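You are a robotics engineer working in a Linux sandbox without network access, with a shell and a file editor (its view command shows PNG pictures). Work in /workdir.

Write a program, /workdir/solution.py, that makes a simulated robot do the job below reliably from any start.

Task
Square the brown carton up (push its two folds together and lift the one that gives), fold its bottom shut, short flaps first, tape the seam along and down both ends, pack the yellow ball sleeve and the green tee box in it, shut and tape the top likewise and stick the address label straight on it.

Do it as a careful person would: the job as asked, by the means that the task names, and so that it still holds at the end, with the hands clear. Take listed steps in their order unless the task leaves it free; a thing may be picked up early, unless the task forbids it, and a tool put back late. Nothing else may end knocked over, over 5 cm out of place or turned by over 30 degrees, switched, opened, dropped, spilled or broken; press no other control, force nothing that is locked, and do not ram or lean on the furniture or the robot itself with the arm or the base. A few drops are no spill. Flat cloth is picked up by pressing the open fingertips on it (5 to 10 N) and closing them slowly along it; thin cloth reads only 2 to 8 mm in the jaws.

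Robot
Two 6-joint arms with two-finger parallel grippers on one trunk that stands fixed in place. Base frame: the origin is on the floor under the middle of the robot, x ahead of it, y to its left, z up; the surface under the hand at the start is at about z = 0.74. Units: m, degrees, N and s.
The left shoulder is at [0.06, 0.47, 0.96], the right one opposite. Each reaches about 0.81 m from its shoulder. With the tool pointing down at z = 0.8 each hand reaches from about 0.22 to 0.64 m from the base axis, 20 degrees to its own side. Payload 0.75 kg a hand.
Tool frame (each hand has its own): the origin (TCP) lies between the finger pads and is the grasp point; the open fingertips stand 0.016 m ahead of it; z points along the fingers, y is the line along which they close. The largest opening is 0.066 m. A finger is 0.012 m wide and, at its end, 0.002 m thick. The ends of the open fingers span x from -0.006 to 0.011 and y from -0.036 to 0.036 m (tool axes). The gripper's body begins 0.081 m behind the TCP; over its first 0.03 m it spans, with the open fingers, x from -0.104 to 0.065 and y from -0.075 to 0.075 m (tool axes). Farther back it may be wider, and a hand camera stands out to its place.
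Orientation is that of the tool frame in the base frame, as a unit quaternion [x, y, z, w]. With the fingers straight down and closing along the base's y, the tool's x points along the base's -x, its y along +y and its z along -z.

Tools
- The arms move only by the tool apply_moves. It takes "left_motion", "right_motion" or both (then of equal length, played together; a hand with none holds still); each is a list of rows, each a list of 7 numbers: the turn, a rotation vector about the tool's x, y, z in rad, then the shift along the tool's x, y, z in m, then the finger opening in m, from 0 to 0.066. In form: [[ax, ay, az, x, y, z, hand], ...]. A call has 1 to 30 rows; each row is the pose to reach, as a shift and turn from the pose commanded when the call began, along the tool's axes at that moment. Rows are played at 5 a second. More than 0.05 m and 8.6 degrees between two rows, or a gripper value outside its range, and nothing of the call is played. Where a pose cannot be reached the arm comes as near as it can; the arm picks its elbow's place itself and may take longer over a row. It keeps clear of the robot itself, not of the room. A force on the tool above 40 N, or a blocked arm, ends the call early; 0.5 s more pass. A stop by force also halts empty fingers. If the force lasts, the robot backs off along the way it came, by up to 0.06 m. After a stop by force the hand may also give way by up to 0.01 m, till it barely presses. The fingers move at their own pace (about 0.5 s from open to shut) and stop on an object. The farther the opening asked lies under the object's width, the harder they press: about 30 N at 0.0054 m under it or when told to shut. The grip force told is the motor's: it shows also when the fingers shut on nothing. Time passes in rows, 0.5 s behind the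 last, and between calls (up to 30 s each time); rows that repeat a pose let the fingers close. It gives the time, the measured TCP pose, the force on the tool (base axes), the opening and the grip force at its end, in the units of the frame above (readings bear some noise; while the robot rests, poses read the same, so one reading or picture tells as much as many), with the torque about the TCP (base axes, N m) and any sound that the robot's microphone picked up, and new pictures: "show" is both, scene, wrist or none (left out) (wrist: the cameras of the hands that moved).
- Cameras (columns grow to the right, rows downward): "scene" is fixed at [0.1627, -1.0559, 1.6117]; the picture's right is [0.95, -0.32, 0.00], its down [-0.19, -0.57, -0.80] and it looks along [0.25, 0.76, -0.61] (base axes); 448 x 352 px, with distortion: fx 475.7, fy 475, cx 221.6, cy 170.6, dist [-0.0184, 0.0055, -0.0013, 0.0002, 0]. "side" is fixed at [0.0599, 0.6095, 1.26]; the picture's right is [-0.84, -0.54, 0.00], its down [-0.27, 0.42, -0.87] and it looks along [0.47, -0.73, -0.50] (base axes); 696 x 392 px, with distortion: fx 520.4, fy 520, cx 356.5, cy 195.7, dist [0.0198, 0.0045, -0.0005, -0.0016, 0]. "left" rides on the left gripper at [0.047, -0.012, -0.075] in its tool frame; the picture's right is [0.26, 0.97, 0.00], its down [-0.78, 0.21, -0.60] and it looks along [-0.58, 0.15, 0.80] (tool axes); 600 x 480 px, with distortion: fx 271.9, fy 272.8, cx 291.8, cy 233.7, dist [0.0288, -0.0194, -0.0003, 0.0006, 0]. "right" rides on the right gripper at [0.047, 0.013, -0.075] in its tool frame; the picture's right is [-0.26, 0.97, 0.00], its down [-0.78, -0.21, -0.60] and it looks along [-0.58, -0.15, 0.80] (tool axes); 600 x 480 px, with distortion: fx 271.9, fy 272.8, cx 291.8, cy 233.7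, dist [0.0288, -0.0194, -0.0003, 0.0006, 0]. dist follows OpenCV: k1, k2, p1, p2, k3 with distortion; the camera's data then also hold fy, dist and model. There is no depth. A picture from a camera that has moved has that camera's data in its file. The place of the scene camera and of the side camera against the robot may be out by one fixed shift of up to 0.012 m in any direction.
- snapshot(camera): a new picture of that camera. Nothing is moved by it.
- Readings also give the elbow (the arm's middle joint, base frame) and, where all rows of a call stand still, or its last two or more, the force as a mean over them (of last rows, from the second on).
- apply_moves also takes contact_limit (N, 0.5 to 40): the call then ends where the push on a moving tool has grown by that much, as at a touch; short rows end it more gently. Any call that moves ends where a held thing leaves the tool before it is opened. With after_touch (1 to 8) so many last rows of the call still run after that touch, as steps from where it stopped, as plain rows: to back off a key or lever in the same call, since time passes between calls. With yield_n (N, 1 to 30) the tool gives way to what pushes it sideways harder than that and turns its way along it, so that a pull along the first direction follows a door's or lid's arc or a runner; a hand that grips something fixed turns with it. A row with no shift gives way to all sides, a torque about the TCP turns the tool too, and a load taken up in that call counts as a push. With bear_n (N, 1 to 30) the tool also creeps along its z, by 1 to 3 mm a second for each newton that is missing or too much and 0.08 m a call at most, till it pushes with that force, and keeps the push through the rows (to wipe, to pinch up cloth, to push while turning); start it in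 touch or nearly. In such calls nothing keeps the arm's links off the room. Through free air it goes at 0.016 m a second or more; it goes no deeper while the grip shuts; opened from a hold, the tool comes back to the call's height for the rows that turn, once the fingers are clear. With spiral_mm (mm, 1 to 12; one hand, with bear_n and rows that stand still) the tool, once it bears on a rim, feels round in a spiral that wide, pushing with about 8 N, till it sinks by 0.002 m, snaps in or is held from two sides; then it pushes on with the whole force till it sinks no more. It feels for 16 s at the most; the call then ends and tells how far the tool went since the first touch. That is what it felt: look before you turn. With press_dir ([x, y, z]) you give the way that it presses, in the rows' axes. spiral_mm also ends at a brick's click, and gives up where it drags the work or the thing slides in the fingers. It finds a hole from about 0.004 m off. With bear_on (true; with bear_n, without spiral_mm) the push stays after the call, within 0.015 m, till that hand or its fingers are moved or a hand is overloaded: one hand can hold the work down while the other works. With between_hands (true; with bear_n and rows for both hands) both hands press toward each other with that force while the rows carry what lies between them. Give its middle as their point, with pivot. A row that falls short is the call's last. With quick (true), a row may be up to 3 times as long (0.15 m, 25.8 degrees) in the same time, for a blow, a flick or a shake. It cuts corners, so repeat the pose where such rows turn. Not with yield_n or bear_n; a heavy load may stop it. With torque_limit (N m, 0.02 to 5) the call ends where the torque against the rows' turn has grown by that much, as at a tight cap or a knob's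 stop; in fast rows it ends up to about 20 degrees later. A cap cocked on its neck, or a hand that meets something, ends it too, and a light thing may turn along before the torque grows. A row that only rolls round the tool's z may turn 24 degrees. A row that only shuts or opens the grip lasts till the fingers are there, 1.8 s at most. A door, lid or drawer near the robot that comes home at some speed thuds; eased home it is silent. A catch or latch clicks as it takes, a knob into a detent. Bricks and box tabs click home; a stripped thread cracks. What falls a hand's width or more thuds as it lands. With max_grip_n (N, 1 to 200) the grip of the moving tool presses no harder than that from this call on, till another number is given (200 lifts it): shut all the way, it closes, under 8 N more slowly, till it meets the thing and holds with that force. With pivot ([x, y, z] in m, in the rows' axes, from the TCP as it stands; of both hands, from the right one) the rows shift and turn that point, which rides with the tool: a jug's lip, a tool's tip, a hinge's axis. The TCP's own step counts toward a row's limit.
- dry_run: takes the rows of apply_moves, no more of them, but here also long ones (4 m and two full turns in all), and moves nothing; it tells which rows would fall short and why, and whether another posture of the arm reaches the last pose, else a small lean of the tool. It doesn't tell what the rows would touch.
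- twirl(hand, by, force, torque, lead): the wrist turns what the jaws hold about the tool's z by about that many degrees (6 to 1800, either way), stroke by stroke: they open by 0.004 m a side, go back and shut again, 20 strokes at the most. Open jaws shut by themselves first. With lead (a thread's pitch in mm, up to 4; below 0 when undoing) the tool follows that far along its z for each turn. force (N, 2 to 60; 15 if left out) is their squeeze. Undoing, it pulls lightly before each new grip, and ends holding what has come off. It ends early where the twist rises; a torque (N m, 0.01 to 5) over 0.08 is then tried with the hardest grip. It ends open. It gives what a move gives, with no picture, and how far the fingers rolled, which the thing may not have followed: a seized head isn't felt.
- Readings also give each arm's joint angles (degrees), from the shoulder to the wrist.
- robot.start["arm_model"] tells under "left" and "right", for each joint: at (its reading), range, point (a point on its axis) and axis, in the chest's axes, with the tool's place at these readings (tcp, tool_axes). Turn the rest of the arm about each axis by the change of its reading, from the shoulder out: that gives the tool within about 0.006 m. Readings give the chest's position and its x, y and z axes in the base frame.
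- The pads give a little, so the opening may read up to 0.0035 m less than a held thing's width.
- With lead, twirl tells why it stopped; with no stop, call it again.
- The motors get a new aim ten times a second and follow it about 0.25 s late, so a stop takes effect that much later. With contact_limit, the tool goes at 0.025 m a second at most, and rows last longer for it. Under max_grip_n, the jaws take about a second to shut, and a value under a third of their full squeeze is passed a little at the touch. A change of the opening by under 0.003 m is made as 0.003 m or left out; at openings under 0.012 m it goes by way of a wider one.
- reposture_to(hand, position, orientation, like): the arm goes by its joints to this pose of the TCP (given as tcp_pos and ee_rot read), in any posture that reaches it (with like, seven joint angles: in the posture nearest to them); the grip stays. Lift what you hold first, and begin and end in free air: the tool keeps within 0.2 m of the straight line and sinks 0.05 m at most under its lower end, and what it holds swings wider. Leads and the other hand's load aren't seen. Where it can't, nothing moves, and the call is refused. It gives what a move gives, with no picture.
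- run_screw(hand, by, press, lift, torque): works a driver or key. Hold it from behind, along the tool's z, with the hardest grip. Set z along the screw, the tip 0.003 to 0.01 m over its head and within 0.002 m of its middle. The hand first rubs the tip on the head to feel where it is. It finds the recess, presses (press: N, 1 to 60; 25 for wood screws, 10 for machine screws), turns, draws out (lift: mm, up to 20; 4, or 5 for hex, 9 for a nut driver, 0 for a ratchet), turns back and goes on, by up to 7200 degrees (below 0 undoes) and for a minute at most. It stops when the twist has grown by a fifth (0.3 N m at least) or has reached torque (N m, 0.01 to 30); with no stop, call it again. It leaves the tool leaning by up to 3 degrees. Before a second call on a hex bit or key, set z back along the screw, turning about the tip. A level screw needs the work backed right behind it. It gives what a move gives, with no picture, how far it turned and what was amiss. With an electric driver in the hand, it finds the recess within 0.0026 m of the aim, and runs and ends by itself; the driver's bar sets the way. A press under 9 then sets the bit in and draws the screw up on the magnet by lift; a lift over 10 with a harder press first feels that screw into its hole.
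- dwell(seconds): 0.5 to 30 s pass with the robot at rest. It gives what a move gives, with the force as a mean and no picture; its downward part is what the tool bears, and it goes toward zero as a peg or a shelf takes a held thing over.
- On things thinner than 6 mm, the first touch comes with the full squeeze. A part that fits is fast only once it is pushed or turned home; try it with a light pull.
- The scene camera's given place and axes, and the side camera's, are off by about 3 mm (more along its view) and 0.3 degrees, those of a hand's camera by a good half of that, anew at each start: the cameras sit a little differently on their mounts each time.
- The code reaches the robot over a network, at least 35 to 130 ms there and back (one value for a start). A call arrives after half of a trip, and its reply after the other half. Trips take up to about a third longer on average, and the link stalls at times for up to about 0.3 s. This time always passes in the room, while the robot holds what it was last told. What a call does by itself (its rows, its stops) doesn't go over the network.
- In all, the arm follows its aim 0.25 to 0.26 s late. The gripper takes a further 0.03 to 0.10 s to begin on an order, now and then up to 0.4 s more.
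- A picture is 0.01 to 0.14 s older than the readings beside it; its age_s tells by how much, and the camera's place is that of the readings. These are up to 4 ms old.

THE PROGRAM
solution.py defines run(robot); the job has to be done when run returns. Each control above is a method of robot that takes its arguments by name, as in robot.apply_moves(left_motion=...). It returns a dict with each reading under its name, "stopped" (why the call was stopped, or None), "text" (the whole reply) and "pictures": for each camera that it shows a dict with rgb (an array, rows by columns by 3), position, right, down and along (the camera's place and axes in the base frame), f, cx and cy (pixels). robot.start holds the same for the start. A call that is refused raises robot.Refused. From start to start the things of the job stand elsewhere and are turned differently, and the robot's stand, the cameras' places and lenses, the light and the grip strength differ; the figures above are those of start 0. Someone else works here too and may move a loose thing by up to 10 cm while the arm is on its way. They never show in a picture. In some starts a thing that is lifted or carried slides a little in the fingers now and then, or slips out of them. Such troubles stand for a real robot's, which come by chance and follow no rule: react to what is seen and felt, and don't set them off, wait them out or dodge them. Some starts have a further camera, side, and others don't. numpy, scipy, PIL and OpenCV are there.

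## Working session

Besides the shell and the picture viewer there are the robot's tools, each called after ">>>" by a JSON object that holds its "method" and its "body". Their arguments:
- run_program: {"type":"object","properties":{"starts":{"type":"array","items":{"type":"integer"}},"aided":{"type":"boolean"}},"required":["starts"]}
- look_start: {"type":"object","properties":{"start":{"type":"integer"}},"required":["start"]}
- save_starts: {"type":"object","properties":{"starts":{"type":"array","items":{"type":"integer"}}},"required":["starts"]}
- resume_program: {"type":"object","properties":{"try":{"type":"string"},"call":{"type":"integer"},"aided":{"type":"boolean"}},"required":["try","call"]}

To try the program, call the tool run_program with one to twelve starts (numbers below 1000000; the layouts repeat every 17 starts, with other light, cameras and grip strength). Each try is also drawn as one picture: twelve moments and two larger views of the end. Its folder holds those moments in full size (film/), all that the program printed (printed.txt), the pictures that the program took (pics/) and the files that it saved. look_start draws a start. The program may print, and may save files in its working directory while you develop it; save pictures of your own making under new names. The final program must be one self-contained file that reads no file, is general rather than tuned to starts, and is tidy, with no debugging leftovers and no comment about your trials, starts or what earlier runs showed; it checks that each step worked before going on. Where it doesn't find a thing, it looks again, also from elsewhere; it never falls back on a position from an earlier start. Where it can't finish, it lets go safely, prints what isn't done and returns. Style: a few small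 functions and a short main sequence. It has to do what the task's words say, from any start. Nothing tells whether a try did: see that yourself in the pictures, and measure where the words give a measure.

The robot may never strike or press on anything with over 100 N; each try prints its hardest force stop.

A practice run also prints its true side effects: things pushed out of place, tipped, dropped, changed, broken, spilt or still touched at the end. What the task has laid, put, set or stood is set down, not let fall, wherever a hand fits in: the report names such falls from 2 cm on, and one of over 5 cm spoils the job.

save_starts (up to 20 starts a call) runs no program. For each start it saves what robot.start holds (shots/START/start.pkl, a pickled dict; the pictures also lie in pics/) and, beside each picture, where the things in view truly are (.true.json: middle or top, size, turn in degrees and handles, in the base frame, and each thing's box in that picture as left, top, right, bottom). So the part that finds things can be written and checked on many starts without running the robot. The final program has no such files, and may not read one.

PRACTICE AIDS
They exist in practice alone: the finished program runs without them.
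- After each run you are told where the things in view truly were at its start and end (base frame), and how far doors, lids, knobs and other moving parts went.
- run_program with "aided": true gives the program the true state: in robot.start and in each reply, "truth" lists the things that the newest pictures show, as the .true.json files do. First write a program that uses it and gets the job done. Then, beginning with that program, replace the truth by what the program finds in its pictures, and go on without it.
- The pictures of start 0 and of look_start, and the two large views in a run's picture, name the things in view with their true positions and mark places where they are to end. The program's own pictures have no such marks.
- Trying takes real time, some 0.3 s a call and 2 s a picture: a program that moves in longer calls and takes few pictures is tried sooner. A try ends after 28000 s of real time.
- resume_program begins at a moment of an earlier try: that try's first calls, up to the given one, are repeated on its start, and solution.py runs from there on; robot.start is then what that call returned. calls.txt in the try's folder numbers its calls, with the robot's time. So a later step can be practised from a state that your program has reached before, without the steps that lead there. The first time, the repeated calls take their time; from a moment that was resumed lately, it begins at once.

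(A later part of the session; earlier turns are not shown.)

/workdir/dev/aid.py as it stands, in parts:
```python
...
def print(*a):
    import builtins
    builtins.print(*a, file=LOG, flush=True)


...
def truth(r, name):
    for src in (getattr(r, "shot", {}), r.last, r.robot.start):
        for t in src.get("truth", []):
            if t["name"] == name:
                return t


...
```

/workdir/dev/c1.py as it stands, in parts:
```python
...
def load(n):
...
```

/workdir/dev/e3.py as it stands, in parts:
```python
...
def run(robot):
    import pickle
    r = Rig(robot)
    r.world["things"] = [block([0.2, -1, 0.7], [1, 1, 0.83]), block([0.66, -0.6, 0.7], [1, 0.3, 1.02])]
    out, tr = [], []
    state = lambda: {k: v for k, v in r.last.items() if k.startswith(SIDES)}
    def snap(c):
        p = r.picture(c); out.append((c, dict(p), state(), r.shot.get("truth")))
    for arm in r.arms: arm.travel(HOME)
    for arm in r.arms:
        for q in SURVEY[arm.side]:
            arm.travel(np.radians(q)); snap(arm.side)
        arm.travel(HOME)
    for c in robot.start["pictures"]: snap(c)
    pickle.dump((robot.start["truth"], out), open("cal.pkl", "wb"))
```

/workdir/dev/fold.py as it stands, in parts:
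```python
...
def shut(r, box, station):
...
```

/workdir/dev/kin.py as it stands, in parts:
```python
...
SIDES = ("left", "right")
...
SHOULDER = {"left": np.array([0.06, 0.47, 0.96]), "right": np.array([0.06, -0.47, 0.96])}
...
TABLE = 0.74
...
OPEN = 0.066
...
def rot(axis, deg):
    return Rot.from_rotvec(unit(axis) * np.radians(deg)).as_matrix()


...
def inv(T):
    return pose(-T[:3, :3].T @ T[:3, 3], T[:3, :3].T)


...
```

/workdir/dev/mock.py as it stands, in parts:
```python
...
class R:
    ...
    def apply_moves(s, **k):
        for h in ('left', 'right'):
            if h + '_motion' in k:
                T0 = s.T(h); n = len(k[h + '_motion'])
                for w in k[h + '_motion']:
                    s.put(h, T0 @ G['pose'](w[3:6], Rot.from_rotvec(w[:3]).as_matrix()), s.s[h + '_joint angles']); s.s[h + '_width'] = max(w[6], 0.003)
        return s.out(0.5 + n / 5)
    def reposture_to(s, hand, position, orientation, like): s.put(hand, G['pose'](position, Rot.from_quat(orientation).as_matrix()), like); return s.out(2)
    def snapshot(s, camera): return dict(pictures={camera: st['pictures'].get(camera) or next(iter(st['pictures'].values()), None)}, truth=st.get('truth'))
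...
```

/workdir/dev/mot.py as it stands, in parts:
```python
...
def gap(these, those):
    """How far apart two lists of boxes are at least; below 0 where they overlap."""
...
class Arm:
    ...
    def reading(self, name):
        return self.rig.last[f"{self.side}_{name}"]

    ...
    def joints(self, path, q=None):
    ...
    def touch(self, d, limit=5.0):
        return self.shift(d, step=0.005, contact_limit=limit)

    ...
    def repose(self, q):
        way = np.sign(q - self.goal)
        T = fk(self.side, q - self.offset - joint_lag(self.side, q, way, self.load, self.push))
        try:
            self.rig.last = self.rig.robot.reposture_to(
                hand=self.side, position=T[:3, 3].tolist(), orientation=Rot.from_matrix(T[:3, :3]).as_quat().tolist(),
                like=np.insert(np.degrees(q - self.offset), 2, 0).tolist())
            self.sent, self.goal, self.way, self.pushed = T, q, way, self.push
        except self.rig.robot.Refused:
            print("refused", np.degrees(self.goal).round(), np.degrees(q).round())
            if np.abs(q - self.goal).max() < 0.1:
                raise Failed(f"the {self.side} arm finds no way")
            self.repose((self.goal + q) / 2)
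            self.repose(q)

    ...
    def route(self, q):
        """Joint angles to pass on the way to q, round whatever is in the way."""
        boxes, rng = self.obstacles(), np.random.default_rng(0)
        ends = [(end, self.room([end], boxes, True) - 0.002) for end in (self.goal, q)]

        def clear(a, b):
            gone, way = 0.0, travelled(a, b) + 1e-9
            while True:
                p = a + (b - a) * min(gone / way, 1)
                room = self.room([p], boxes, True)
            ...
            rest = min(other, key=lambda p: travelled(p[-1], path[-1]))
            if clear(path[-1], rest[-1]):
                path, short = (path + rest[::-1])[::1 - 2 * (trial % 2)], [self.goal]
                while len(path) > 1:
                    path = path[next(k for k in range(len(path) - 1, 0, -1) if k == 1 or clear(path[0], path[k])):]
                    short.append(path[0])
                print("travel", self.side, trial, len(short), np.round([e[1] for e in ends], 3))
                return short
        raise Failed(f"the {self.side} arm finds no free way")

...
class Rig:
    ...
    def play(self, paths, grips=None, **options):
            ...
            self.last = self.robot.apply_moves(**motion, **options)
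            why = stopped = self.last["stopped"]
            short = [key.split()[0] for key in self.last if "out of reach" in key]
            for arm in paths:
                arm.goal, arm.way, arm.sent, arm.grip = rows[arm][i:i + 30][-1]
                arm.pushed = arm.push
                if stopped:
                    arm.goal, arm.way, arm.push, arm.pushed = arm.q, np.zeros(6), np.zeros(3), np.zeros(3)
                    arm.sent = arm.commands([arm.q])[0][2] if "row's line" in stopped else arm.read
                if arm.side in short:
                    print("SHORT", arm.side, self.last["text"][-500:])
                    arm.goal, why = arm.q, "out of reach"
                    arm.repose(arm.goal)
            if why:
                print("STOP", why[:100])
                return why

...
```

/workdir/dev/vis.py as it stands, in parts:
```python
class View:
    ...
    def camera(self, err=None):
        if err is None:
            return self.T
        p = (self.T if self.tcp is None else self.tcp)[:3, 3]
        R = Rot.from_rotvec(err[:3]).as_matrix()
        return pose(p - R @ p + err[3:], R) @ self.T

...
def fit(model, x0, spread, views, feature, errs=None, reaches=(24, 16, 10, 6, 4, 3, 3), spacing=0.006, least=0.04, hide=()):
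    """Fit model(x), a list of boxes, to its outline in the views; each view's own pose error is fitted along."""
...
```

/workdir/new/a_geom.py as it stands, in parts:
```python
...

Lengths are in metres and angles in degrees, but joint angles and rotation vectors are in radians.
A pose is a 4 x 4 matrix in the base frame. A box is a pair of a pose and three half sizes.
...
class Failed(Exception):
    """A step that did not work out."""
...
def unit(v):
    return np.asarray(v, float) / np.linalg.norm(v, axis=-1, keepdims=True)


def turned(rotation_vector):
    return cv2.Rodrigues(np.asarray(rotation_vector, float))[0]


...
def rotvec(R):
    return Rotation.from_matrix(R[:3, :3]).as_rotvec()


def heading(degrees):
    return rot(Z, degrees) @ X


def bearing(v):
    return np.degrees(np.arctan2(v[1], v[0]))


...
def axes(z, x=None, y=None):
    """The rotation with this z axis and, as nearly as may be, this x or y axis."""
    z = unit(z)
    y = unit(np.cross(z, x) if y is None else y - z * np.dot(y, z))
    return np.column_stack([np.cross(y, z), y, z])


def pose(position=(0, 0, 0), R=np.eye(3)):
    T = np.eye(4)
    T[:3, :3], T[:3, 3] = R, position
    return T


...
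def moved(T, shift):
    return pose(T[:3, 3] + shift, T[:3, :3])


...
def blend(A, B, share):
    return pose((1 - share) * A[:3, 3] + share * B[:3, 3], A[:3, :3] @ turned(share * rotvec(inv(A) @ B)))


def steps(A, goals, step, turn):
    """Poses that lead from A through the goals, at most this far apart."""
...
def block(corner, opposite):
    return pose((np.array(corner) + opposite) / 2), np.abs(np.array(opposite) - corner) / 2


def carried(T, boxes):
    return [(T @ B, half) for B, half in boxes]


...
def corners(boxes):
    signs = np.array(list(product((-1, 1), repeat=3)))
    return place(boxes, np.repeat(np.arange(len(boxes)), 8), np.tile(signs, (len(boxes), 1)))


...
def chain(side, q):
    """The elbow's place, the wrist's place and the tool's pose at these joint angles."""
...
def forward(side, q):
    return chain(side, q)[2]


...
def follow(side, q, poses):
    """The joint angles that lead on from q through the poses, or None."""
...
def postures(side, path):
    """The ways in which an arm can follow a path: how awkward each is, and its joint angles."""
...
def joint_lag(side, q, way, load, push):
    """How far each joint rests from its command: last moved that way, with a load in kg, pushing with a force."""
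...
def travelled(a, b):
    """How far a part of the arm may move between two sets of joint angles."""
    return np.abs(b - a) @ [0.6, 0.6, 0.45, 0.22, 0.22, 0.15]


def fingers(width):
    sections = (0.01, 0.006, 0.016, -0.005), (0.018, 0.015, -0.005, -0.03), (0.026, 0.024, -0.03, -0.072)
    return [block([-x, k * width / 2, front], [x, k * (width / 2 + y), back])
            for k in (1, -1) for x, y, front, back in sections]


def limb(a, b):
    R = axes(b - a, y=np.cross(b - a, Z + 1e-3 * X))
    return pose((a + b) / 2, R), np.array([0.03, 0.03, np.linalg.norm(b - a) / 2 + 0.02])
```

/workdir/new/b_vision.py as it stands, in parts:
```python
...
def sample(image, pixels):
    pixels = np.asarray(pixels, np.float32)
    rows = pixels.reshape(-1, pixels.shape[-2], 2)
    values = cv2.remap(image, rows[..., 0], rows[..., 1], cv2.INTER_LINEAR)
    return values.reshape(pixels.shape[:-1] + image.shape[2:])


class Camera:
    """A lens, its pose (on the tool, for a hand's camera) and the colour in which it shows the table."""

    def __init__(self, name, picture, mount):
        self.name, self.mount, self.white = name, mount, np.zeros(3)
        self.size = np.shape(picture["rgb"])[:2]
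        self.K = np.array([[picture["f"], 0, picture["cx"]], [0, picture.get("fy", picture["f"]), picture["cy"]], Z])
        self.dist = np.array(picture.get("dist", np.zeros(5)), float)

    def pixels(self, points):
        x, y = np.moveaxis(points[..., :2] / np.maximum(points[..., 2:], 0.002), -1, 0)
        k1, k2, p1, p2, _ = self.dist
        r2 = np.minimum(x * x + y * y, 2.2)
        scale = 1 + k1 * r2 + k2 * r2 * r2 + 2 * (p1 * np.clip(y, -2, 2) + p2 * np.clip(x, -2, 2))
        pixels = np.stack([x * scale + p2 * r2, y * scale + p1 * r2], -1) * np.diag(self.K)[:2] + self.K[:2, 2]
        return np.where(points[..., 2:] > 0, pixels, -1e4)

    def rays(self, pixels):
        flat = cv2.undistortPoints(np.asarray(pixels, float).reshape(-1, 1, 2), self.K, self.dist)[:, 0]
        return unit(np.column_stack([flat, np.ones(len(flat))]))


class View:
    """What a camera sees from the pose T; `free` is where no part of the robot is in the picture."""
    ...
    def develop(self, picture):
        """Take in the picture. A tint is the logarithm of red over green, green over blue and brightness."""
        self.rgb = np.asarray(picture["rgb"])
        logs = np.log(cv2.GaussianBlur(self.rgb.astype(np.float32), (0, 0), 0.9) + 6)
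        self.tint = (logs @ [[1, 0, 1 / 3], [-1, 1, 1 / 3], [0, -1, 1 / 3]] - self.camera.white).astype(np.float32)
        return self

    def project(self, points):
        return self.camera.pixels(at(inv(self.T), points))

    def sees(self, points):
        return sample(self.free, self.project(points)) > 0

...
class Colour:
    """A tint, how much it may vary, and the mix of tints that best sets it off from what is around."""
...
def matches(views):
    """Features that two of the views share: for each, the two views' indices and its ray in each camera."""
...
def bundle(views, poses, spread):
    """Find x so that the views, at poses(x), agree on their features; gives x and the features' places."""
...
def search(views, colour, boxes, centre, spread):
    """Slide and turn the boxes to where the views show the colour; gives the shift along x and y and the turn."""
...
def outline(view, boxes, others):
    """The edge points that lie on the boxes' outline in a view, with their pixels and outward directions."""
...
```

View /workdir/v/a.png

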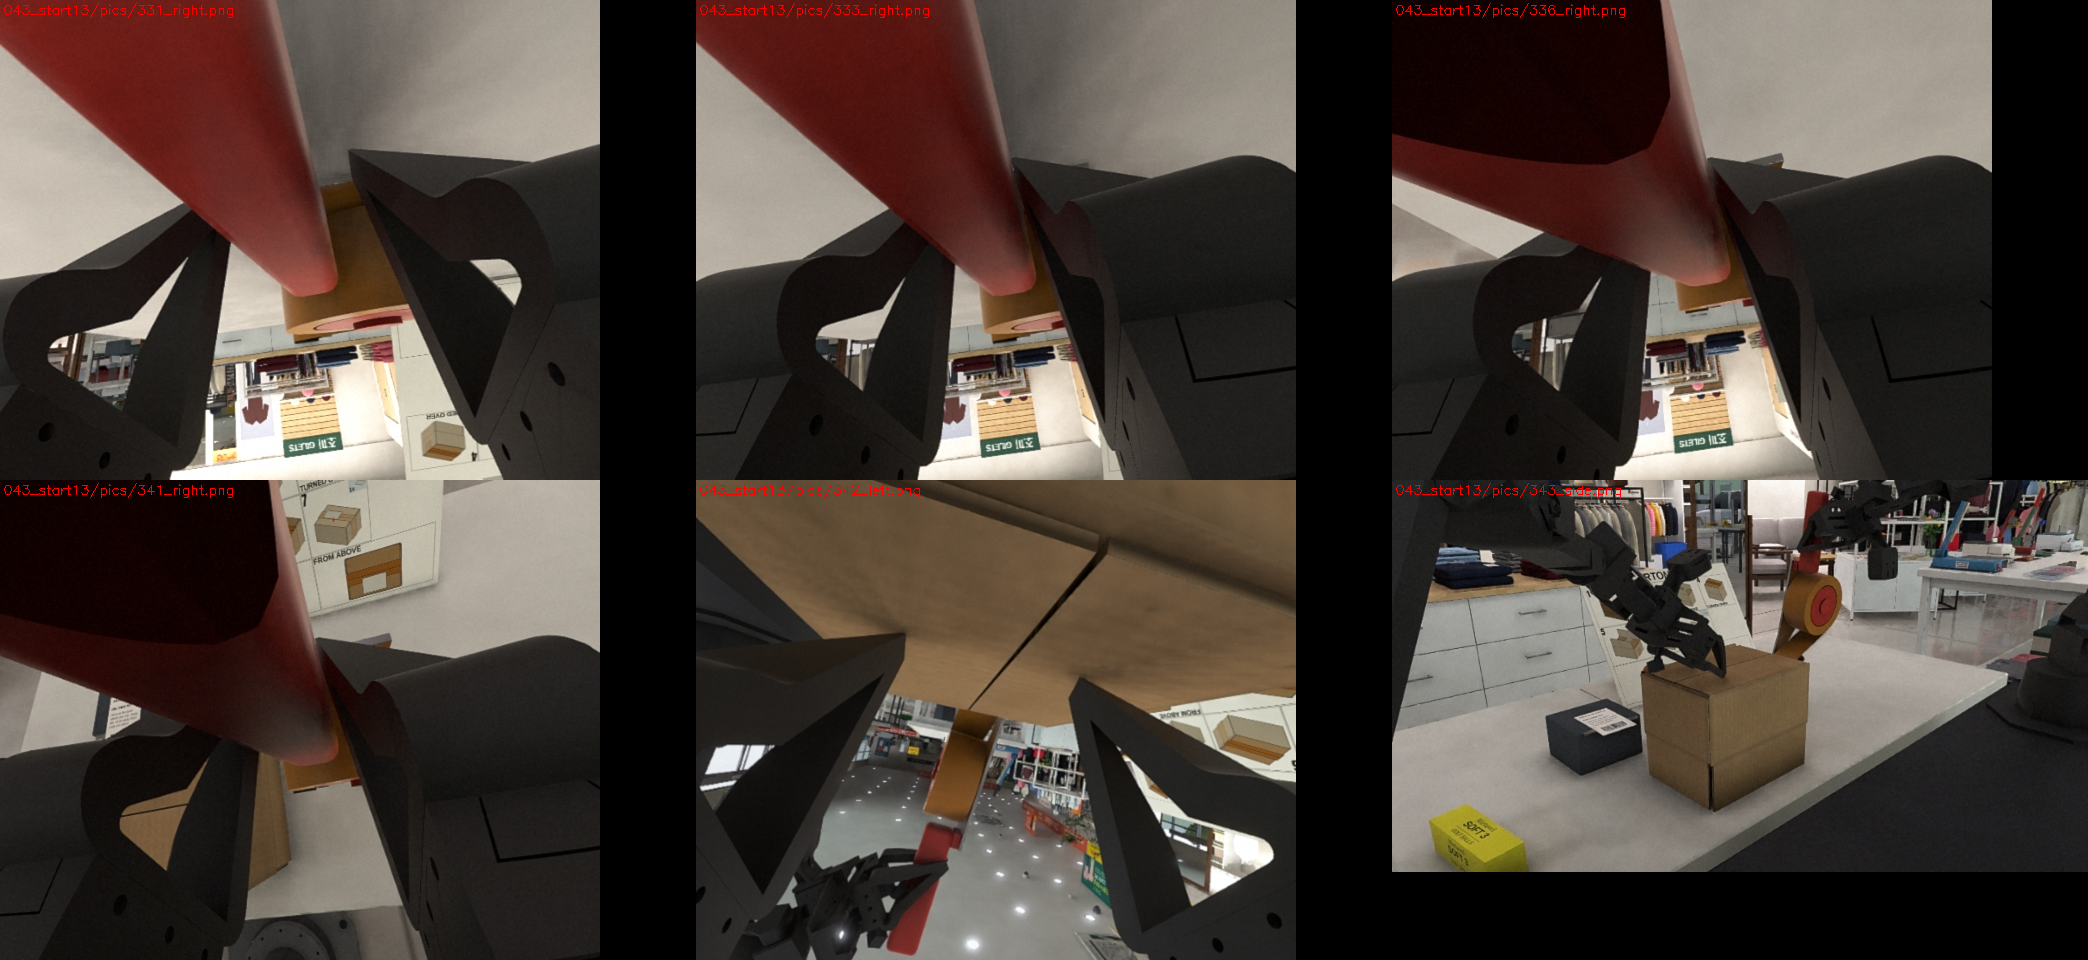

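```bash
cd /workdir/new; python3 - <<'EOF'
import pickle
tr,out=pickle.load(open('/workdir/runs/071_start13/cal.pkl','rb'))
c,p,s,t=out[1]; print({k:v for k,v in p.items() if k!='rgb'}); print({k:v for k,v in s.items() if k.startswith('left')})
EOF
cat > c_motion.py <<'EOF'


# ---------------------------------------------------------------- the robot

class Arm:
    """One arm. Its poses are true ones: `offset` is what its joint readings lack."""

    def __init__(self, rig, side):
        self.rig, self.side = rig, side
        self.offset, self.way = np.zeros(6), np.zeros(6)
        self.push = self.pushed = np.zeros(3)
        self.held, self.in_hand, self.load = None, np.eye(4), 0.0
        self.sent, self.goal, self.grip = self.read, self.q, OPEN

    def reading(self, name):
        return self.rig.last[f"{self.side}_{name}"]

    @property
    def read(self):
        return pose(self.reading("tcp_pos"), Rotation.from_quat(self.reading("ee_rot")).as_matrix())

    @property
    def q(self):
        return np.radians(np.delete(self.reading("joint angles"), 2)) + self.offset

    @property
    def tcp(self):
        return forward(self.side, self.q) @ inv(forward(self.side, self.q - self.offset)) @ self.read

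    @property
    def aim(self):
        return forward(self.side, self.goal)

    @property
    def width(self):
        return self.reading("width")

    def take(self, thing):
        """From now on the thing goes with the hand."""
        self.held, self.in_hand = thing, inv(self.tcp) @ thing.T

    def shape(self, q, whole=True):
        """The hand and the forearm as boxes; the fingers and what they hold only if `whole`."""
        elbow, wrist, T = chain(self.side, q)
        hand = PALM + fingers(self.width) * whole
        if self.held and whole:
            hand = hand + carried(self.in_hand, self.held.parts())
        return carried(T, hand) + [limb(elbow, wrist)]

    def obstacles(self, but=None):
        other = self.rig.arms[self.side == "left"]
        things = [thing for thing in self.rig.things if thing not in (but, self.held, other.held)]
        return self.rig.furniture + [box for thing in things for box in thing.boxes()] + other.shape(other.goal)

    def command(self, q, way, push):
        """The pose to ask for, so that the arm gets to these joint angles in spite of sag and friction."""
        return forward(self.side, q - self.offset - joint_lag(self.side, q, way, self.load, push))

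    def plan(self, poses):
        """For each pose the joint angles, the way in which each joint last moved, and the command."""
        qs, way, plan = follow(self.side, self.goal, poses), self.way, []
        if qs is None:
            raise Failed(f"the {self.side} hand cannot follow its path")
        for before, q, push in zip([self.goal] + qs, qs, np.linspace(self.pushed, self.push, len(qs) + 1)[1:]):
            way = np.clip(way + (q - before) / 0.003, -1, 1)
            plan.append((q, way, self.command(q, way, push)))
        return plan

    def move(self, *goals, grip=None, step=0.025, **options):
        return self.rig.play({self: steps(self.aim, goals, step, 6)}, grip, **options)

    def shift(self, by, **options):
        return self.move(moved(self.aim, by), **options)

    def jaws(self, width, **options):
        self.move(self.aim, self.aim, grip=width, **options)

    def press(self, force, T):
        """Press with this force on what lies about at T; gives how far off it turned out to be."""
        self.push, offset = force, np.zeros(3)
        for _ in range(6):
            self.move(moved(T, offset), moved(T, offset), step=0.005)
            sunk = (self.tcp - self.aim)[:3, 3] @ unit(force)
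            offset = offset + sunk * unit(force)
            if abs(sunk) < 0.0015:
                return offset
        raise Failed(f"the {self.side} hand found nothing to press on")

    def repose(self, q):
        """Go to these joint angles by the joints."""
        way = np.sign(q - self.goal)
        T = self.command(q, way, self.push)
        try:
            self.rig.note(self.rig.robot.reposture_to(
                hand=self.side, position=T[:3, 3].tolist(), like=np.insert(np.degrees(q - self.offset), 2, 0).tolist(),
                orientation=Rotation.from_matrix(T[:3, :3]).as_quat().tolist()))
            self.sent, self.goal, self.way, self.pushed = T, q, way, self.push
        except self.rig.robot.Refused:
            if np.abs(q - self.goal).max() < 0.1:
                raise Failed(f"the {self.side} arm finds no way") from None
            self.repose((self.goal + q) / 2)
            self.repose(q)

    def route(self, q):
        """Joint angles to pass on the way to q, round whatever is in the way."""
        boxes = self.obstacles()
        ends = [(end, gap(self.shape(end), boxes) - 0.002) for end in (self.goal, q)]

        def clear(a, b):
            share = 0.0
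            while True:
                here = a + (b - a) * min(share, 1)
                room = gap(self.shape(here), boxes)
                if room < min(0.03, *[least + 0.07 * travelled(here, end) for end, least in ends]):
                    return False
                if share >= 1:
                    return True
                share += max(0.025, room) / (travelled(a, b) + 1e-9)

        trees = [[self.goal]], [[q]]
        for turn in range(3000):
            grown, other = trees[turn % 2], trees[1 - turn % 2]
            path = grown[RANDOM.integers(len(grown))]
            if turn:
                step = RANDOM.uniform(0.1, 0.9) * RANDOM.normal([0, -0.3, -0.1, 0, 0, 0], [0.5, 0.3, 0.3, 0.7, 0.7, 0.7])
                via = np.clip(path[-1] + step, LOWEST + [0, 0.9, 0.3, 0.1, 0.1, 0.1], HIGHEST - [0, 0.1, 0.5, 0.1, 0.1, 0.1])
                if not clear(via, path[-1]):
                    continue
                path = path + [via]
                grown.append(path)
            rest = min(other, key=lambda branch: travelled(branch[-1], path[-1]))
            if clear(path[-1], rest[-1]):
                path, route = rest + path[::-1] if turn % 2 else path + rest[::-1], []
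                while len(path) > 1:
                    path = path[next(k for k in range(len(path) - 1, 0, -1) if k == 1 or clear(path[0], path[k])):]
                    route.append(path[0])
                return route
        raise Failed(f"the {self.side} arm finds no free way")

    def travel(self, q):
        for via in self.route(q):
            for between in np.linspace(self.goal, via, int(np.abs(via - self.goal).max() / 1.3) + 2)[1:]:
                self.repose(between)
                if self.rig.last.get("stopped"):
                    self.halt(self.read)
                    raise Failed(f"the {self.side} arm was stopped on its way")

    def halt(self, sent):
        self.sent, self.goal, self.way = sent, self.q, np.zeros(6)
        self.push = self.pushed = np.zeros(3)

    def choose(self, path, options, boxes=None, dislike=None, margin=0.012):
        """The option whose path(*option) is easiest and clearest: its cost, itself and its first joint angles."""
        boxes, best = boxes or self.obstacles(), (np.inf, None, None)
        ways = [(cost + (dislike(*option) if dislike else 0), option, qs)
                for option in options for cost, qs in postures(self.side, path(*option))]
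        for cost, option, qs in sorted(ways, key=lambda way: way[0]):
            if cost >= best[0]:
                break
            room = gap([box for q in qs for box in self.shape(q, whole=False)], boxes)
            cost += 2 * (max(margin - room, 0) / margin) ** 2
            if cost < best[0] and room > -0.004:
                best = cost, option, qs[0]
        return best

    def begin(self, path, options, watch=None, **rules):
        """Go to the start of the best path and give its option; begin anew if the watched thing has been moved."""
        options = list(options)
        for _ in range(4):
            _, option, q = self.choose(path, options, **rules)
            if option is None:
                raise Failed(f"the {self.side} hand has no room for its work")
            self.travel(q)
            if watch is None or self.rig.locate(watch) < 0.015:
                return option
        raise Failed(f"the {watch.name} does not stay in place")


class Rig:
    """Both arms, the cameras, and what is known of the room."""

    def __init__(self, robot):
        self.robot, self.last = robot, robot.start
        self.furniture, self.things = [block([0, -2, 0], [2, 2, TABLE]), block([-0.3, -0.6, 0], [0.19, 0.6, 0.83])], []
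        self.arms = self.left, self.right = Arm(self, "left"), Arm(self, "right")
        self.cameras = []
        for name, picture in robot.start["pictures"].items():
            arm, T = dict(zip(SIDES, self.arms)).get(name), pose(picture["position"], axes(picture["along"], x=picture["right"]))
            self.cameras.append(Camera(name, picture, inv(arm.read) @ T if arm else T, arm))

    def note(self, reply):
        self.last = reply
        for arm in self.arms:
            if arm.held:
                arm.held.T = arm.tcp @ arm.in_hand

    def heard(self, sound):
        return any(line.startswith("heard") and sound in line for line in self.last["text"].splitlines())

    def rows(self, paths, grip):
        """Plans for paths of equal length, with their steps split to the size that a row may have."""
        rows = {arm: [] for arm in paths}
        widths = {arm: np.broadcast_to(arm.grip if grip is None else grip, len(path)) for arm, path in paths.items()}
        for k, step in enumerate(zip(*[arm.plan(path) for arm, path in paths.items()])):
            before = [rows[arm][-1][2] if k else arm.sent for arm in paths]
            n = max(len(steps(A, [B], 0.048, 8.3)) for A, (_, _, B) in zip(before, step))
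            for arm, A, (q, way, B) in zip(paths, before, step):
                rows[arm] += [(q, way, blend(A, B, (i + 1) / n), widths[arm][k]) for i in range(n)]
        return rows

    def play(self, paths, grip=None, **options):
        """Play the arms' paths together; tells whether a touch that was asked for ended them."""
        rows = self.rows(paths, grip)
        for first in range(0, max(map(len, rows.values())), 30):
            batch = {arm: rows[arm][first:first + 30] for arm in paths}
            motions = {f"{arm.side}_motion": [[*rotvec(inv(arm.sent) @ T), *(inv(arm.sent) @ T)[:3, 3], float(width)]
                                              for _, _, T, width in batch[arm]] for arm in paths}
            self.note(self.robot.apply_moves(**motions, **options))
            stopped, short = self.last["stopped"], [arm for arm in paths if f"{arm.side} hand out of reach" in self.last]
            for arm in paths:
                (arm.goal, arm.way, arm.sent, arm.grip), arm.pushed = batch[arm][-1], arm.push
                if stopped or arm in short:
                    arm.halt(arm.command(arm.q, 0, np.zeros(3)) if "row's line" in (stopped or "") else arm.read)
            for arm in short:
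                arm.repose(arm.goal)
            if stopped and "contact_limit" in options:
                return True
            if short or stopped:
                raise Failed(f"a move ended early ({stopped or 'out of reach'})")
        return False

    def both(self, *pairs, step=0.025, turn=6.0):
        """Move the hands together through pairs of poses."""
        paths = {arm: [arm.aim] for arm in self.arms}
        for pair in pairs:
            n = max(len(steps(path[-1], [T], step, turn)) for path, T in zip(paths.values(), pair))
            for path, T in zip(paths.values(), pair):
                path += [blend(path[-1], T, (k + 1) / n) for k in range(n)]
        self.play({arm: path[1:] for arm, path in paths.items()})

    def view(self, camera):
        parts = []
        for arm in self.arms:
            if arm is camera.arm:
                parts += carried(arm.tcp, fingers(arm.width))
            else:
                parts += arm.shape(arm.q)[-1:] + carried(arm.tcp, PALM + fingers(arm.width))
                parts.append(limb(SHOULDER[arm.side], chain(arm.side, arm.q)[0]))
        return View(camera, camera.arm.tcp @ camera.mount if camera.arm else camera.mount, [corners([box]) for box in parts])

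    def shoot(self, view):
        return view.develop(self.robot.snapshot(camera=view.camera.name)["pictures"][view.camera.name])

    def views(self, points):
        """New pictures from the cameras that have some of the points in view."""
        return [self.shoot(view) for view in map(self.view, self.cameras) if view.sees(points).mean() > 0.15]
EOF
python3 - <<'EOF'
import re
s=open('b_vision.py').read()
s=s.replace('''    """A lens, its pose (on the tool, for a hand's camera) and the colour in which it shows the table."""

    def __init__(self, name, picture, mount):
        self.name, self.mount, self.white = name, mount, np.zeros(3)''','''    """A lens, its pose (on the tool, if an arm carries it) and the tint in which it shows the table."""

    def __init__(self, name, picture, mount, arm):
        self.name, self.mount, self.arm, self.white = name, mount, arm, np.zeros(3)''')
open('b_vision.py','w').write(s)
EOF
grep -h "out of reach" /workdir/runs/0[5-7]*/log.txt | head -3; grep -h "^STOP" /workdir/runs/*/log.txt | cut -c1-110 | sort | uniq -c | sort -rn | head
```

```text
{'position': array([0.426 , 0.2731, 1.0619]), 'right': array([-0.7232,  0.0559, -0.6884]), 'down': array([ 0.3545,  0.8854, -0.3005]), 'along': array([ 0.5928, -0.4614, -0.6602]), 'f': 271.9, 'cx': 291.8, 'cy': 233.7, 'fy': 272.8, 'dist': array([ 0.0288, -0.0194, -0.0003,  0.0006,  0.    ]), 'model': 'radial', 'age_s': 0.076}
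{'left_tcp_pos': [0.4775, 0.227, 1.004], 'left_ee_rot': [-0.309, 0.761, -0.567, -0.058], 'left_wrist_force': [0.8, 0.3, 2.4], 'left_ft_torque': [-0.03, 0.03, -0.1], 'left_width': 0.0661, 'left_grip_force': 0.0, 'left_joint angles': [9.9, 12.1, 0.0, 111.7, 85.9, 57.5, 0.0], 'left_elbow': [0.179, 0.4489, 1.2411]}
right hand out of reach, approached as far as the arm can: row 6 (row 6: joint 6 at its end (1 is at the shoulder); short by 0.019 m and 4.0 degrees)
['stopped', 'text', 'time', 'left_tcp_pos', 'left_ee_rot', 'left_wrist_force', 'left_ft_torque', 'left_width', 'left_grip_force', 'left_joint angles', 'left_elbow', 'right_tcp_pos', 'right_ee_rot', 'right_wrist_force', 'right_ft_torque', 'right_width', 'right_grip_force', 'right_joint angles', 'right_elbow', 'right hand out of reach, approached as far as the arm can', "right joints allow a turn about the tool's z of", 'chest position', 'chest axes', 'truth', 'pictures']
STOP out of reach
      7 STOP stopped in row 5 (right hand): the force on the tool changed by as much as was asked; the commanded 
      2 STOP stopped in row 7 (right hand): the force on the tool changed by as much as was asked; the commanded pose 
      2 STOP stopped in row 7 (left hand): the force on the tool changed by as much as was asked; the commanded pose n
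      2 STOP stopped in row 6 (right hand): the force on the tool changed by as much as was asked; the commanded pose 
      2 STOP stopped in row 1 (left hand): the force on the tool passed its limit at 44 N (the readings are from after
      2 STOP stopped in row 1 (left hand): the force on the tool passed its limit at 40 N (the readings are from after
      2 STOP out of reach
      1 STOP stopped in row 8 (right hand): the force on the tool passed its limit at 46 N (the readings are from
      1 STOP stopped in row 7 (right hand): the force on the tool passed its limit at 40 N (the readings are from
      1 STOP stopped in row 6 (right hand): the held thing left the tool; the commanded pose is now the measured 
```

```bash
cd /workdir/new; sed -i 's/f"{arm.side} hand out of reach" in self.last\]/f"{arm.side} hand out of reach" in self.last["text"]]/' c_motion.py
cat > d_things.py <<'EOF'


# ---------------------------------------------------------------- the things of the job

BROWN = Colour((0.21, 0.3, -0.55), (0.11, 0.16, 0.8), (1, 1, 0))
YELLOW = Colour((0.02, 1.05, -0.3), (0.15, 0.5, 1), (0, 0.5, 0))
GREEN = Colour((-0.5, 0.2, -0.8), (0.35, 0.25, 1.2), (-1, 0, 0))
RED = Colour((0.8, 0.5, -0.8), (0.6, 0.8, 1), (0.5, 0.2, 0))
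SLATE = Colour((-0.06, -0.12, -1.1), (0.1, 0.12, 0.7), (0, 0, -0.5))
WHITE = Colour((0, -0.02, 0.2), (0.08, 0.1, 0.5), (-0.5, -0.5, 0.4))
LENGTH, WIDTH, HEIGHT, FLAP, CARD = 0.21, 0.15, 0.101, 0.0755, 0.003
TOP = HEIGHT / 2 + CARD
LABEL = np.array([0.095, 0.06, 0.0004])
ROLLER, ROLLER_RADIUS = np.array([0.1415, -0.0505, 0]), 0.012


class Thing:
    """Something with a pose, made of boxes; it is told by the colour of all but the `dull` ones."""

    def __init__(self, name, colour, boxes, dull=()):
        self.name, self.colour, self.T = name, colour, np.eye(4)
        self.bright, self.dull = list(boxes), list(dull)

    def parts(self):
        return self.bright + self.dull

    def boxes(self):
        return carried(self.T, self.parts())

    def looks(self):
        return carried(self.T, self.bright)

    def varied(self, x):
        """A copy that is shifted by x[:3] and turned by x[3:6]."""
        other = copy.copy(self)
        other.T = pose(self.T[:3, 3] + x[:3], turned(x[3:6]) @ self.T[:3, :3])
        return other

    def grounded(self):
        self.T = moved(self.T, (TABLE - corners(self.boxes())[:, 2].min()) * Z)
        return self


class Carton(Thing):
    """Its frame has x along the seam and z toward the upper flaps. Sides 0 and 1 are its ends (+x, -x), 2 and 3 its
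    long sides (+y, -y). `skew` is the angle between its walls; a flap's fold is 0 when open and 90 when shut."""

    def __init__(self):
        super().__init__("carton", BROWN, [])
        self.skew, self.upper, self.lower = 2.0, np.zeros(4), np.zeros(4)

    def wall(self, side):
        """A frame at the middle of a wall's inner face, with x along it and y inward."""
        across = heading(self.skew)
        middle = (LENGTH * X, -LENGTH * X, WIDTH * across, -WIDTH * across)[side] / 2
        return pose(middle, rot(Z, (self.skew, self.skew + 180, 180, 0)[side]))

    def crease(self, side, fold=0.0, up=1):
        """A flap's frame, with x along its crease, z toward its end and y to its inner side."""
        return self.wall(side) @ pose(up * (HEIGHT / 2 - 0.004 * (side < 2)) * Z, rot(Y, 90 - 90 * up) @ rot(X, -fold))

    def flap(self, side, fold=None):
        """An upper flap's frame in the room."""
        return self.T @ self.crease(side, self.upper[side] if fold is None else fold)

    def parts(self, but=None):
        out = []
        for side, half in enumerate((WIDTH / 2, WIDTH / 2, LENGTH / 2, LENGTH / 2)):
            flap = [block([0.004 * (side < 2) - half, -CARD, 0], [half - 0.004 * (side < 2), 0, FLAP])]
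            out += carried(self.wall(side), [block([-half, -CARD, -HEIGHT / 2], [half, 0, HEIGHT / 2])])
            out += carried(self.crease(side, self.lower[side], -1), flap)
            out += carried(self.crease(side, self.upper[side]), flap * (side != but))
        return out

    def looks(self):
        return self.boxes()

    def varied(self, x):
        """x[6] changes the skew and x[7:] the folds of the upper flaps."""
        other = super().varied(x)
        other.skew, other.upper = self.skew + x[6], self.upper + x[7:]
        return other


def cuboid(name, colour, size):
    return Thing(name, colour, [(np.eye(4), np.array(size) / 2)])


def tape_gun():
    """Its frame has x from the handle to the head; it lies with z up."""
    roll = [(pose([0.037, 0.01, -0.001], rot(Z, a)), np.array([0.0515, 0.0138, 0.024])) for a in range(0, 180, 30)]
    return Thing("tape gun", RED, [block([-0.153, -0.0265, -0.016], [-0.033, -0.0075, 0.016]), *roll],
                 [block([0.06, -0.063, -0.029], [0.154, -0.02, 0.029])])


# ---------------------------------------------------------------- looking round

SURVEY = {"left": [[0, 4, 77, 20, 105, 7], [10, 12, 112, 86, 57, 0], [60, -16, 146, 36, -27, 126],
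                   [70, 15, 69, -20, 62, 86], [56, 48, 37, -30, 56, -64], [70, 31, 48, -25, 76, -122],
                   [58, 12, 84, -21, 68, -93]],
          "right": [[-9, -13, 98, -13, 77, -114], [-11, 2, 95, 37, 72, -60], [68, -35, 139, -57, 59, -25],
                    [90, 16, 87, -64, 95, -88], [53, 46, 42, -51, 88, -56], [71, 20, 72, -34, 69, -149],
                    [48, -12, 109, -22, 63, -133]]}


def grid(xs, ys, z=TABLE):
    return np.array([[x, y, z] for x in xs for y in ys])


def calibrate(rig, shots):
    """Find the joints' offsets and the cameras' poses from pictures, each with its arm's joint angles.
    Corrects the views, and gives the places of the features in them."""
    def mount(camera, x):
        error = x[15 + 6 * rig.cameras.index(camera):][:6]
        return moved(camera.mount @ pose(error[:3], turned(error[3:])), x[12:15] * (not camera.arm))

    def pose_of(view, q, x):
        arm = view.camera.arm
        if not arm:
            return mount(view.camera, x)
        true = forward(arm.side, q + x[6 * rig.arms.index(arm):][:6])
        return true @ inv(forward(arm.side, q)) @ view.T @ inv(view.camera.mount) @ mount(view.camera, x)

    spread = np.concatenate([[0.045] * 12, [0.007] * 3] + [
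        np.array([3, 3, 5, 5, 5, 5]) * (0.0006 if camera.arm else 0.001) for camera in rig.cameras])
    x, points = bundle([view for view, _ in shots], lambda x: [pose_of(*shot, x) for shot in shots], spread)
    if len(points) < 300:
        raise Failed("the pictures have too little in common to calibrate the arms")
    for view, q in shots:
        view.T = pose_of(view, q, x)
    for camera in rig.cameras:
        camera.mount = mount(camera, x)
    for arm, offset in zip(rig.arms, (x[:6], x[6:12])):
        arm.offset, arm.goal = offset, arm.goal + offset
    return points


def balance(camera, views):
    """Learn in which tint a camera shows the table."""
    top, own = grid(np.arange(0.36, 0.7, 0.01), np.arange(-0.6, 0.3, 0.01)), [v for v in views if v.camera is camera]
    tints = np.vstack([sample(view.tint, view.project(top))[view.sees(top)] for view in own])
    pale = tints[tints[:, 2] >= np.median(tints[:, 2])]
    camera.white = np.median(pale, 0)
    for view in own:
        view.tint -= camera.white


def table_edge(views, lines, across):
    """Of lines of points at the table's height, the one that all the views show as an edge."""
    def sharpness(view):
        pixels = view.project(lines)
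        out = unit(np.gradient(pixels, axis=1) @ [[0, -1], [1, 0]] + 1e-9)
        near, far = (sample(view.tint[..., 2], pixels + k * out) - sample(view.tint[..., 2], pixels - k * out) for k in (1.5, 5))
        return (np.minimum(np.abs(near), np.minimum(np.abs(far), 0.08)) * view.sees(lines)).sum(1)

    return lines[np.argmax(sum(map(sharpness, views))), 0] @ across


def clutter(points, things):
    """A box round the features that stand over the table and belong to none of the things."""
    points = points[np.all((points > [0.5, -0.8, 0.83]) & (points < [1.1, 0.6, 1.15]), 1)]
    cells, counts = np.unique(np.round(points / 0.02), axis=0, return_counts=True)
    solid = 0.02 * cells[counts >= 4]
    return [block(solid.min(0) * [1, 1, 0] - [0.06, 0.04, 0], solid.max(0) + 0.04)] if len(solid) else []


def refine(views, thing, spread, others, resting=True):
    """The thing, varied so that it fits the views best, and the share of its outline that does fit."""
    def varied(x):
        return thing.varied(x).grounded() if resting else thing.varied(x)

    x, share = fit(views, thing.colour, lambda x: varied(x).looks(), spread, others)
    return varied(x), share


def found(views, thing, reach, spread, others):
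    """The same, but searched for first within `reach`: along x, along y and as a turn."""
    shift = search(views, thing.colour, thing.looks(), thing.T[:3, 3], np.array(reach))
    return refine(views, thing.varied(np.r_[shift[:2], 0, 0, 0, shift[2], np.zeros(5)]), spread, others)


SLIDING = np.r_[0.02, 0.02, 0, 0, 0, 0.2, np.zeros(5)]
EOF
cat > /workdir/new/off.py <<'EOF'
"""Offline helpers: load the code base, replay survey pickles."""
import pickle, sys, time, glob
for f in sorted(glob.glob('/workdir/new/[a-f]_*.py')): exec(compile(open(f).read(), f, 'exec'))
np.set_printoptions(suppress=True, linewidth=200, precision=2)
class Rob: pass
def load(n, run='071'):
    tr, out = pickle.load(open(f'/workdir/runs/{run}_start{n}/cal.pkl','rb'))
    k = 14
    rob = Rob(); rob.start = dict(out[k][2], pictures={c: p for c, p, s, t in out[k:]})
    rig = Rig(rob); shots = []; truth = {}
    for c, p, s, t in out:
        rig.last = s; cam = next(x for x in rig.cameras if x.name == c)
        shots.append((rig.view(cam).develop(p), cam.arm.q if cam.arm else None))
        truth.update({x['name']: x for x in t})
    return rig, shots, truth
def draw(view, things, scale=1.0, mask=True):
    im = view.rgb.copy()
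    if mask: im[view.free == 0] = (im[view.free == 0] * 0.6 + [0, 0, 90]).astype(np.uint8)
    for t in things:
        o, l, px, out = outline(view, t.looks(), [])
        for p in px: cv2.circle(im, tuple(np.round(p).astype(int)), 1, (255, 0, 255), -1)
    return cv2.resize(im, None, fx=scale, fy=scale, interpolation=cv2.INTER_AREA if scale < 1 else cv2.INTER_CUBIC)
def sheet(ims, cols=4, out='/workdir/v/a.png'):
    h = max(i.shape[0] for i in ims); w = max(i.shape[1] for i in ims)
    M = np.zeros(((len(ims) + cols - 1) // cols * h, cols * w, 3), np.uint8)
    for k, i in enumerate(ims): M[k // cols * h:k // cols * h + i.shape[0], k % cols * w:k % cols * w + i.shape[1]] = i
    cv2.imwrite(out, M[..., ::-1])
EOF
cat > t1.py <<'EOF'
exec(open('off.py').read())
for n in map(int, sys.argv[1:]):
    t0=time.time(); rig, shots, truth = load(n)
    before=[c.mount for c in rig.cameras]
    pts = calibrate(rig, shots); views=[v for v,_ in shots]
    print(n, len(pts), np.degrees(rig.left.offset), np.degrees(rig.right.offset), '%.1fs'%(time.time()-t0))
    i,j,_,_=matches(views)
    for c,b in zip(rig.cameras,before):
        balance(c, views); k=[m for m,v in enumerate(views) if v.camera is c]
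        print('  ',c.name,c.white,(inv(b)@c.mount)[:3,3]*1000,np.degrees(rotvec(inv(b)@c.mount)), (np.isin(i,k)|np.isin(j,k)).sum())
    near=table_edge(views,np.array([grid([x],np.arange(-0.5,0.25,0.01)) for x in np.arange(0.18,0.42,0.002)]),X)
    left=table_edge(views,np.array([grid(np.arange(near+0.02,near+0.4,0.01),[y]) for y in np.arange(0.2,0.9,0.002)]),Y)
    print('  edges',near,left,'clutter',[(corners([b]).min(0),corners([b]).max(0)) for b in clutter(pts,[])])
    c=Carton(); c.T=pose(R=axes(-X,x=Y))
    things=[c,cuboid('yellow ball sleeve',YELLOW,[.135,.046,.046]),cuboid('green tee box',GREEN,[.095,.05,.03]),cuboid('label feeder',SLATE,[.118,.12,.075]),tape_gun()]
    for k,t in enumerate(things):
        t0=time.time(); t.T[:2,3]=0.55,-0.1; t.grounded()
        f,share=found(views,t,(0.35,0.8,np.pi/2 if k<4 else np.pi),SLIDING,[]); things[k]=f
        tr=truth.get({'carton':'brown carton','tape gun':'red tape gun'}.get(t.name,t.name))
        p=f.T[:3,3] if k else (f.T@f.wall(2))[:3,3]
        yaw=bearing(f.T[:3,0])+(90 if k==3 else 0)
        print('  ',t.name,'share %.2f'%share,(p-tr['centre'])*1000,'%.1f'%((yaw-tr['yaw']+90)%180-90),'%.1fs'%(time.time()-t0))
    sheet([draw(v,things,0.66) for v in views],5)
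EOF
python3 t1.py 5 16 2 13
```

```text
5 4644 [-0.33  0.11  0.44  2.12 -0.79  2.93] [-2.24  0.15  0.26  4.54  1.78 -3.09] 2.9s
   scene [0.06 0.11 5.2 ] [ 2.48  0.63 -6.51] [-0.    0.69  0.38] 1032
   right [0.01 0.07 5.22] [ 0.94  1.04 -2.93] [-0.24 -0.04 -0.06] 5745
   left [0.03 0.11 5.27] [-1.63  0.59  0.35] [ 0.13 -0.12 -0.08] 5236
   side [0.01 0.09 5.17] [-8.63 -5.74 -2.29] [-0.36 -0.17  0.42] 720
  edges 0.35000000000000014 0.3920000000000002 clutter [(array([ 0.6 , -0.36,  0.  ]), array([0.82, 0.02, 1.04]))]
   carton share 0.88 [-5.12 -4.68  1.  ] -0.3 1.8s
   yellow ball sleeve share 0.89 [-1.48 -3.01  0.  ] -0.6 0.5s
   green tee box share 0.83 [-2.75 -4.24  0.  ] -2.7 0.5s
   label feeder share 0.56 [ 7.03 -2.77  0.5 ] 89.5 0.6s
   tape gun share 0.75 [-7.16 -3.21  0.  ] -0.9 0.9s
16 2960 [ 0.47  0.06  0.16 -1.41 -0.8  -0.24] [ 0.66  0.28 -0.03 -1.59 -0.96 -4.1 ] 2.7s
   scene [-0.01  0.01  4.9 ] [-0.75 -3.56  5.29] [-0.33 -0.18  0.07] 483
   right [-0.01 -0.01  5.04] [-1.74 -2.06  2.27] [-0.09 -0.06 -0.06] 3833
   left [-0.01  0.    5.09] [ 1.46 -0.34 -2.23] [0.11 0.07 0.05] 4216
   side [0.04 0.02 5.01] [ 9.05 -0.47 -4.85] [ 0.02 -0.32  0.23] 737
  edges 0.25200000000000006 0.2980000000000001 clutter [(array([ 0.66, -0.64,  0.  ]), array([ 0.86, -0.2 ,  1.04]))]
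   carton share 0.97 [ 2.92 -0.22  1.  ] 0.0 1.8s
   yellow ball sleeve share 0.96 [1.29 0.73 0.  ] 0.2 0.6s
   green tee box share 0.91 [2.15 0.05 0.  ] -1.0 0.6s
   label feeder share 0.61 [11.06  1.59  0.5 ] -0.6 0.6s
   tape gun share 0.75 [ 2.   -0.15  0.  ] -0.5 0.9s
2 2542 [ 0.99  0.36 -0.36 -2.05  1.52  0.77] [-0.09  0.18 -0.1  -0.18  2.17  0.62] 2.6s
   scene [0.   0.02 5.13] [ 6.67 -2.34  0.55] [ 0.09  0.05 -0.01] 506
   right [-0.01  0.03  5.12] [ 0.33 -1.21  2.11] [-0.07  0.09  0.07] 3530
   left [0.01 0.05 5.01] [ 1.95  0.4  -0.18] [-0.18 -0.   -0.02] 3644
   side [-0.01  0.02  5.12] [ -3.01   1.12 -10.21] [-0.05  0.13  0.22] 862
  edges 0.2940000000000001 0.2 clutter [(array([ 0.66, -0.3 ,  0.  ]), array([0.94, 0.14, 1.04]))]
   carton share 0.94 [-6.93 -2.15  1.  ] -0.5 1.9s
   yellow ball sleeve share 0.99 [-6.59 -0.74  0.  ] -0.1 0.6s
   green tee box share 0.97 [-5.4  -0.53  0.  ] -0.3 0.6s
   label feeder share 0.62 [ 2.53 -2.1   0.5 ] -2.5 0.6s
   tape gun share 0.80 [-8.88 -2.25  0.  ] -0.4 0.9s
13 3407 [ 1.07  1.   -1.7  -1.18 -2.2   4.37] [-1.52 -0.22 -0.6   1.73  1.02 -1.7 ] 2.9s
   scene [0.02 0.05 5.18] [ 0.92 -6.03 -7.04] [0.06 0.23 0.44] 914
   right [0.04 0.08 5.06] [0.22 2.57 0.93] [ 0.07  0.02 -0.  ] 4762
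   left [0.02 0.05 5.06] [-2.18  0.3  -3.79] [0.04 0.11 0.05] 4893
   side [0.04 0.05 5.  ] [-5.62 -9.94 -6.62] [0.05 0.35 0.54] 902
  edges 0.3080000000000001 0.34600000000000014 clutter [(array([ 0.74, -0.5 ,  0.  ]), array([ 0.96, -0.08,  1.06]))]
   carton share 0.88 [ 7.09 -6.4   1.  ] -0.6 1.8s
   yellow ball sleeve share 0.79 [11.79 -4.92  0.  ] 0.2 0.6s
   green tee box share 0.82 [ 9.   -5.54  0.  ] -0.7 0.5s
   label feeder share 0.65 [22.78 -7.38  0.5 ] -89.8 0.6s
   tape gun share 0.64 [ 0.81 -9.91  0.  ] -0.4 0.9s
```

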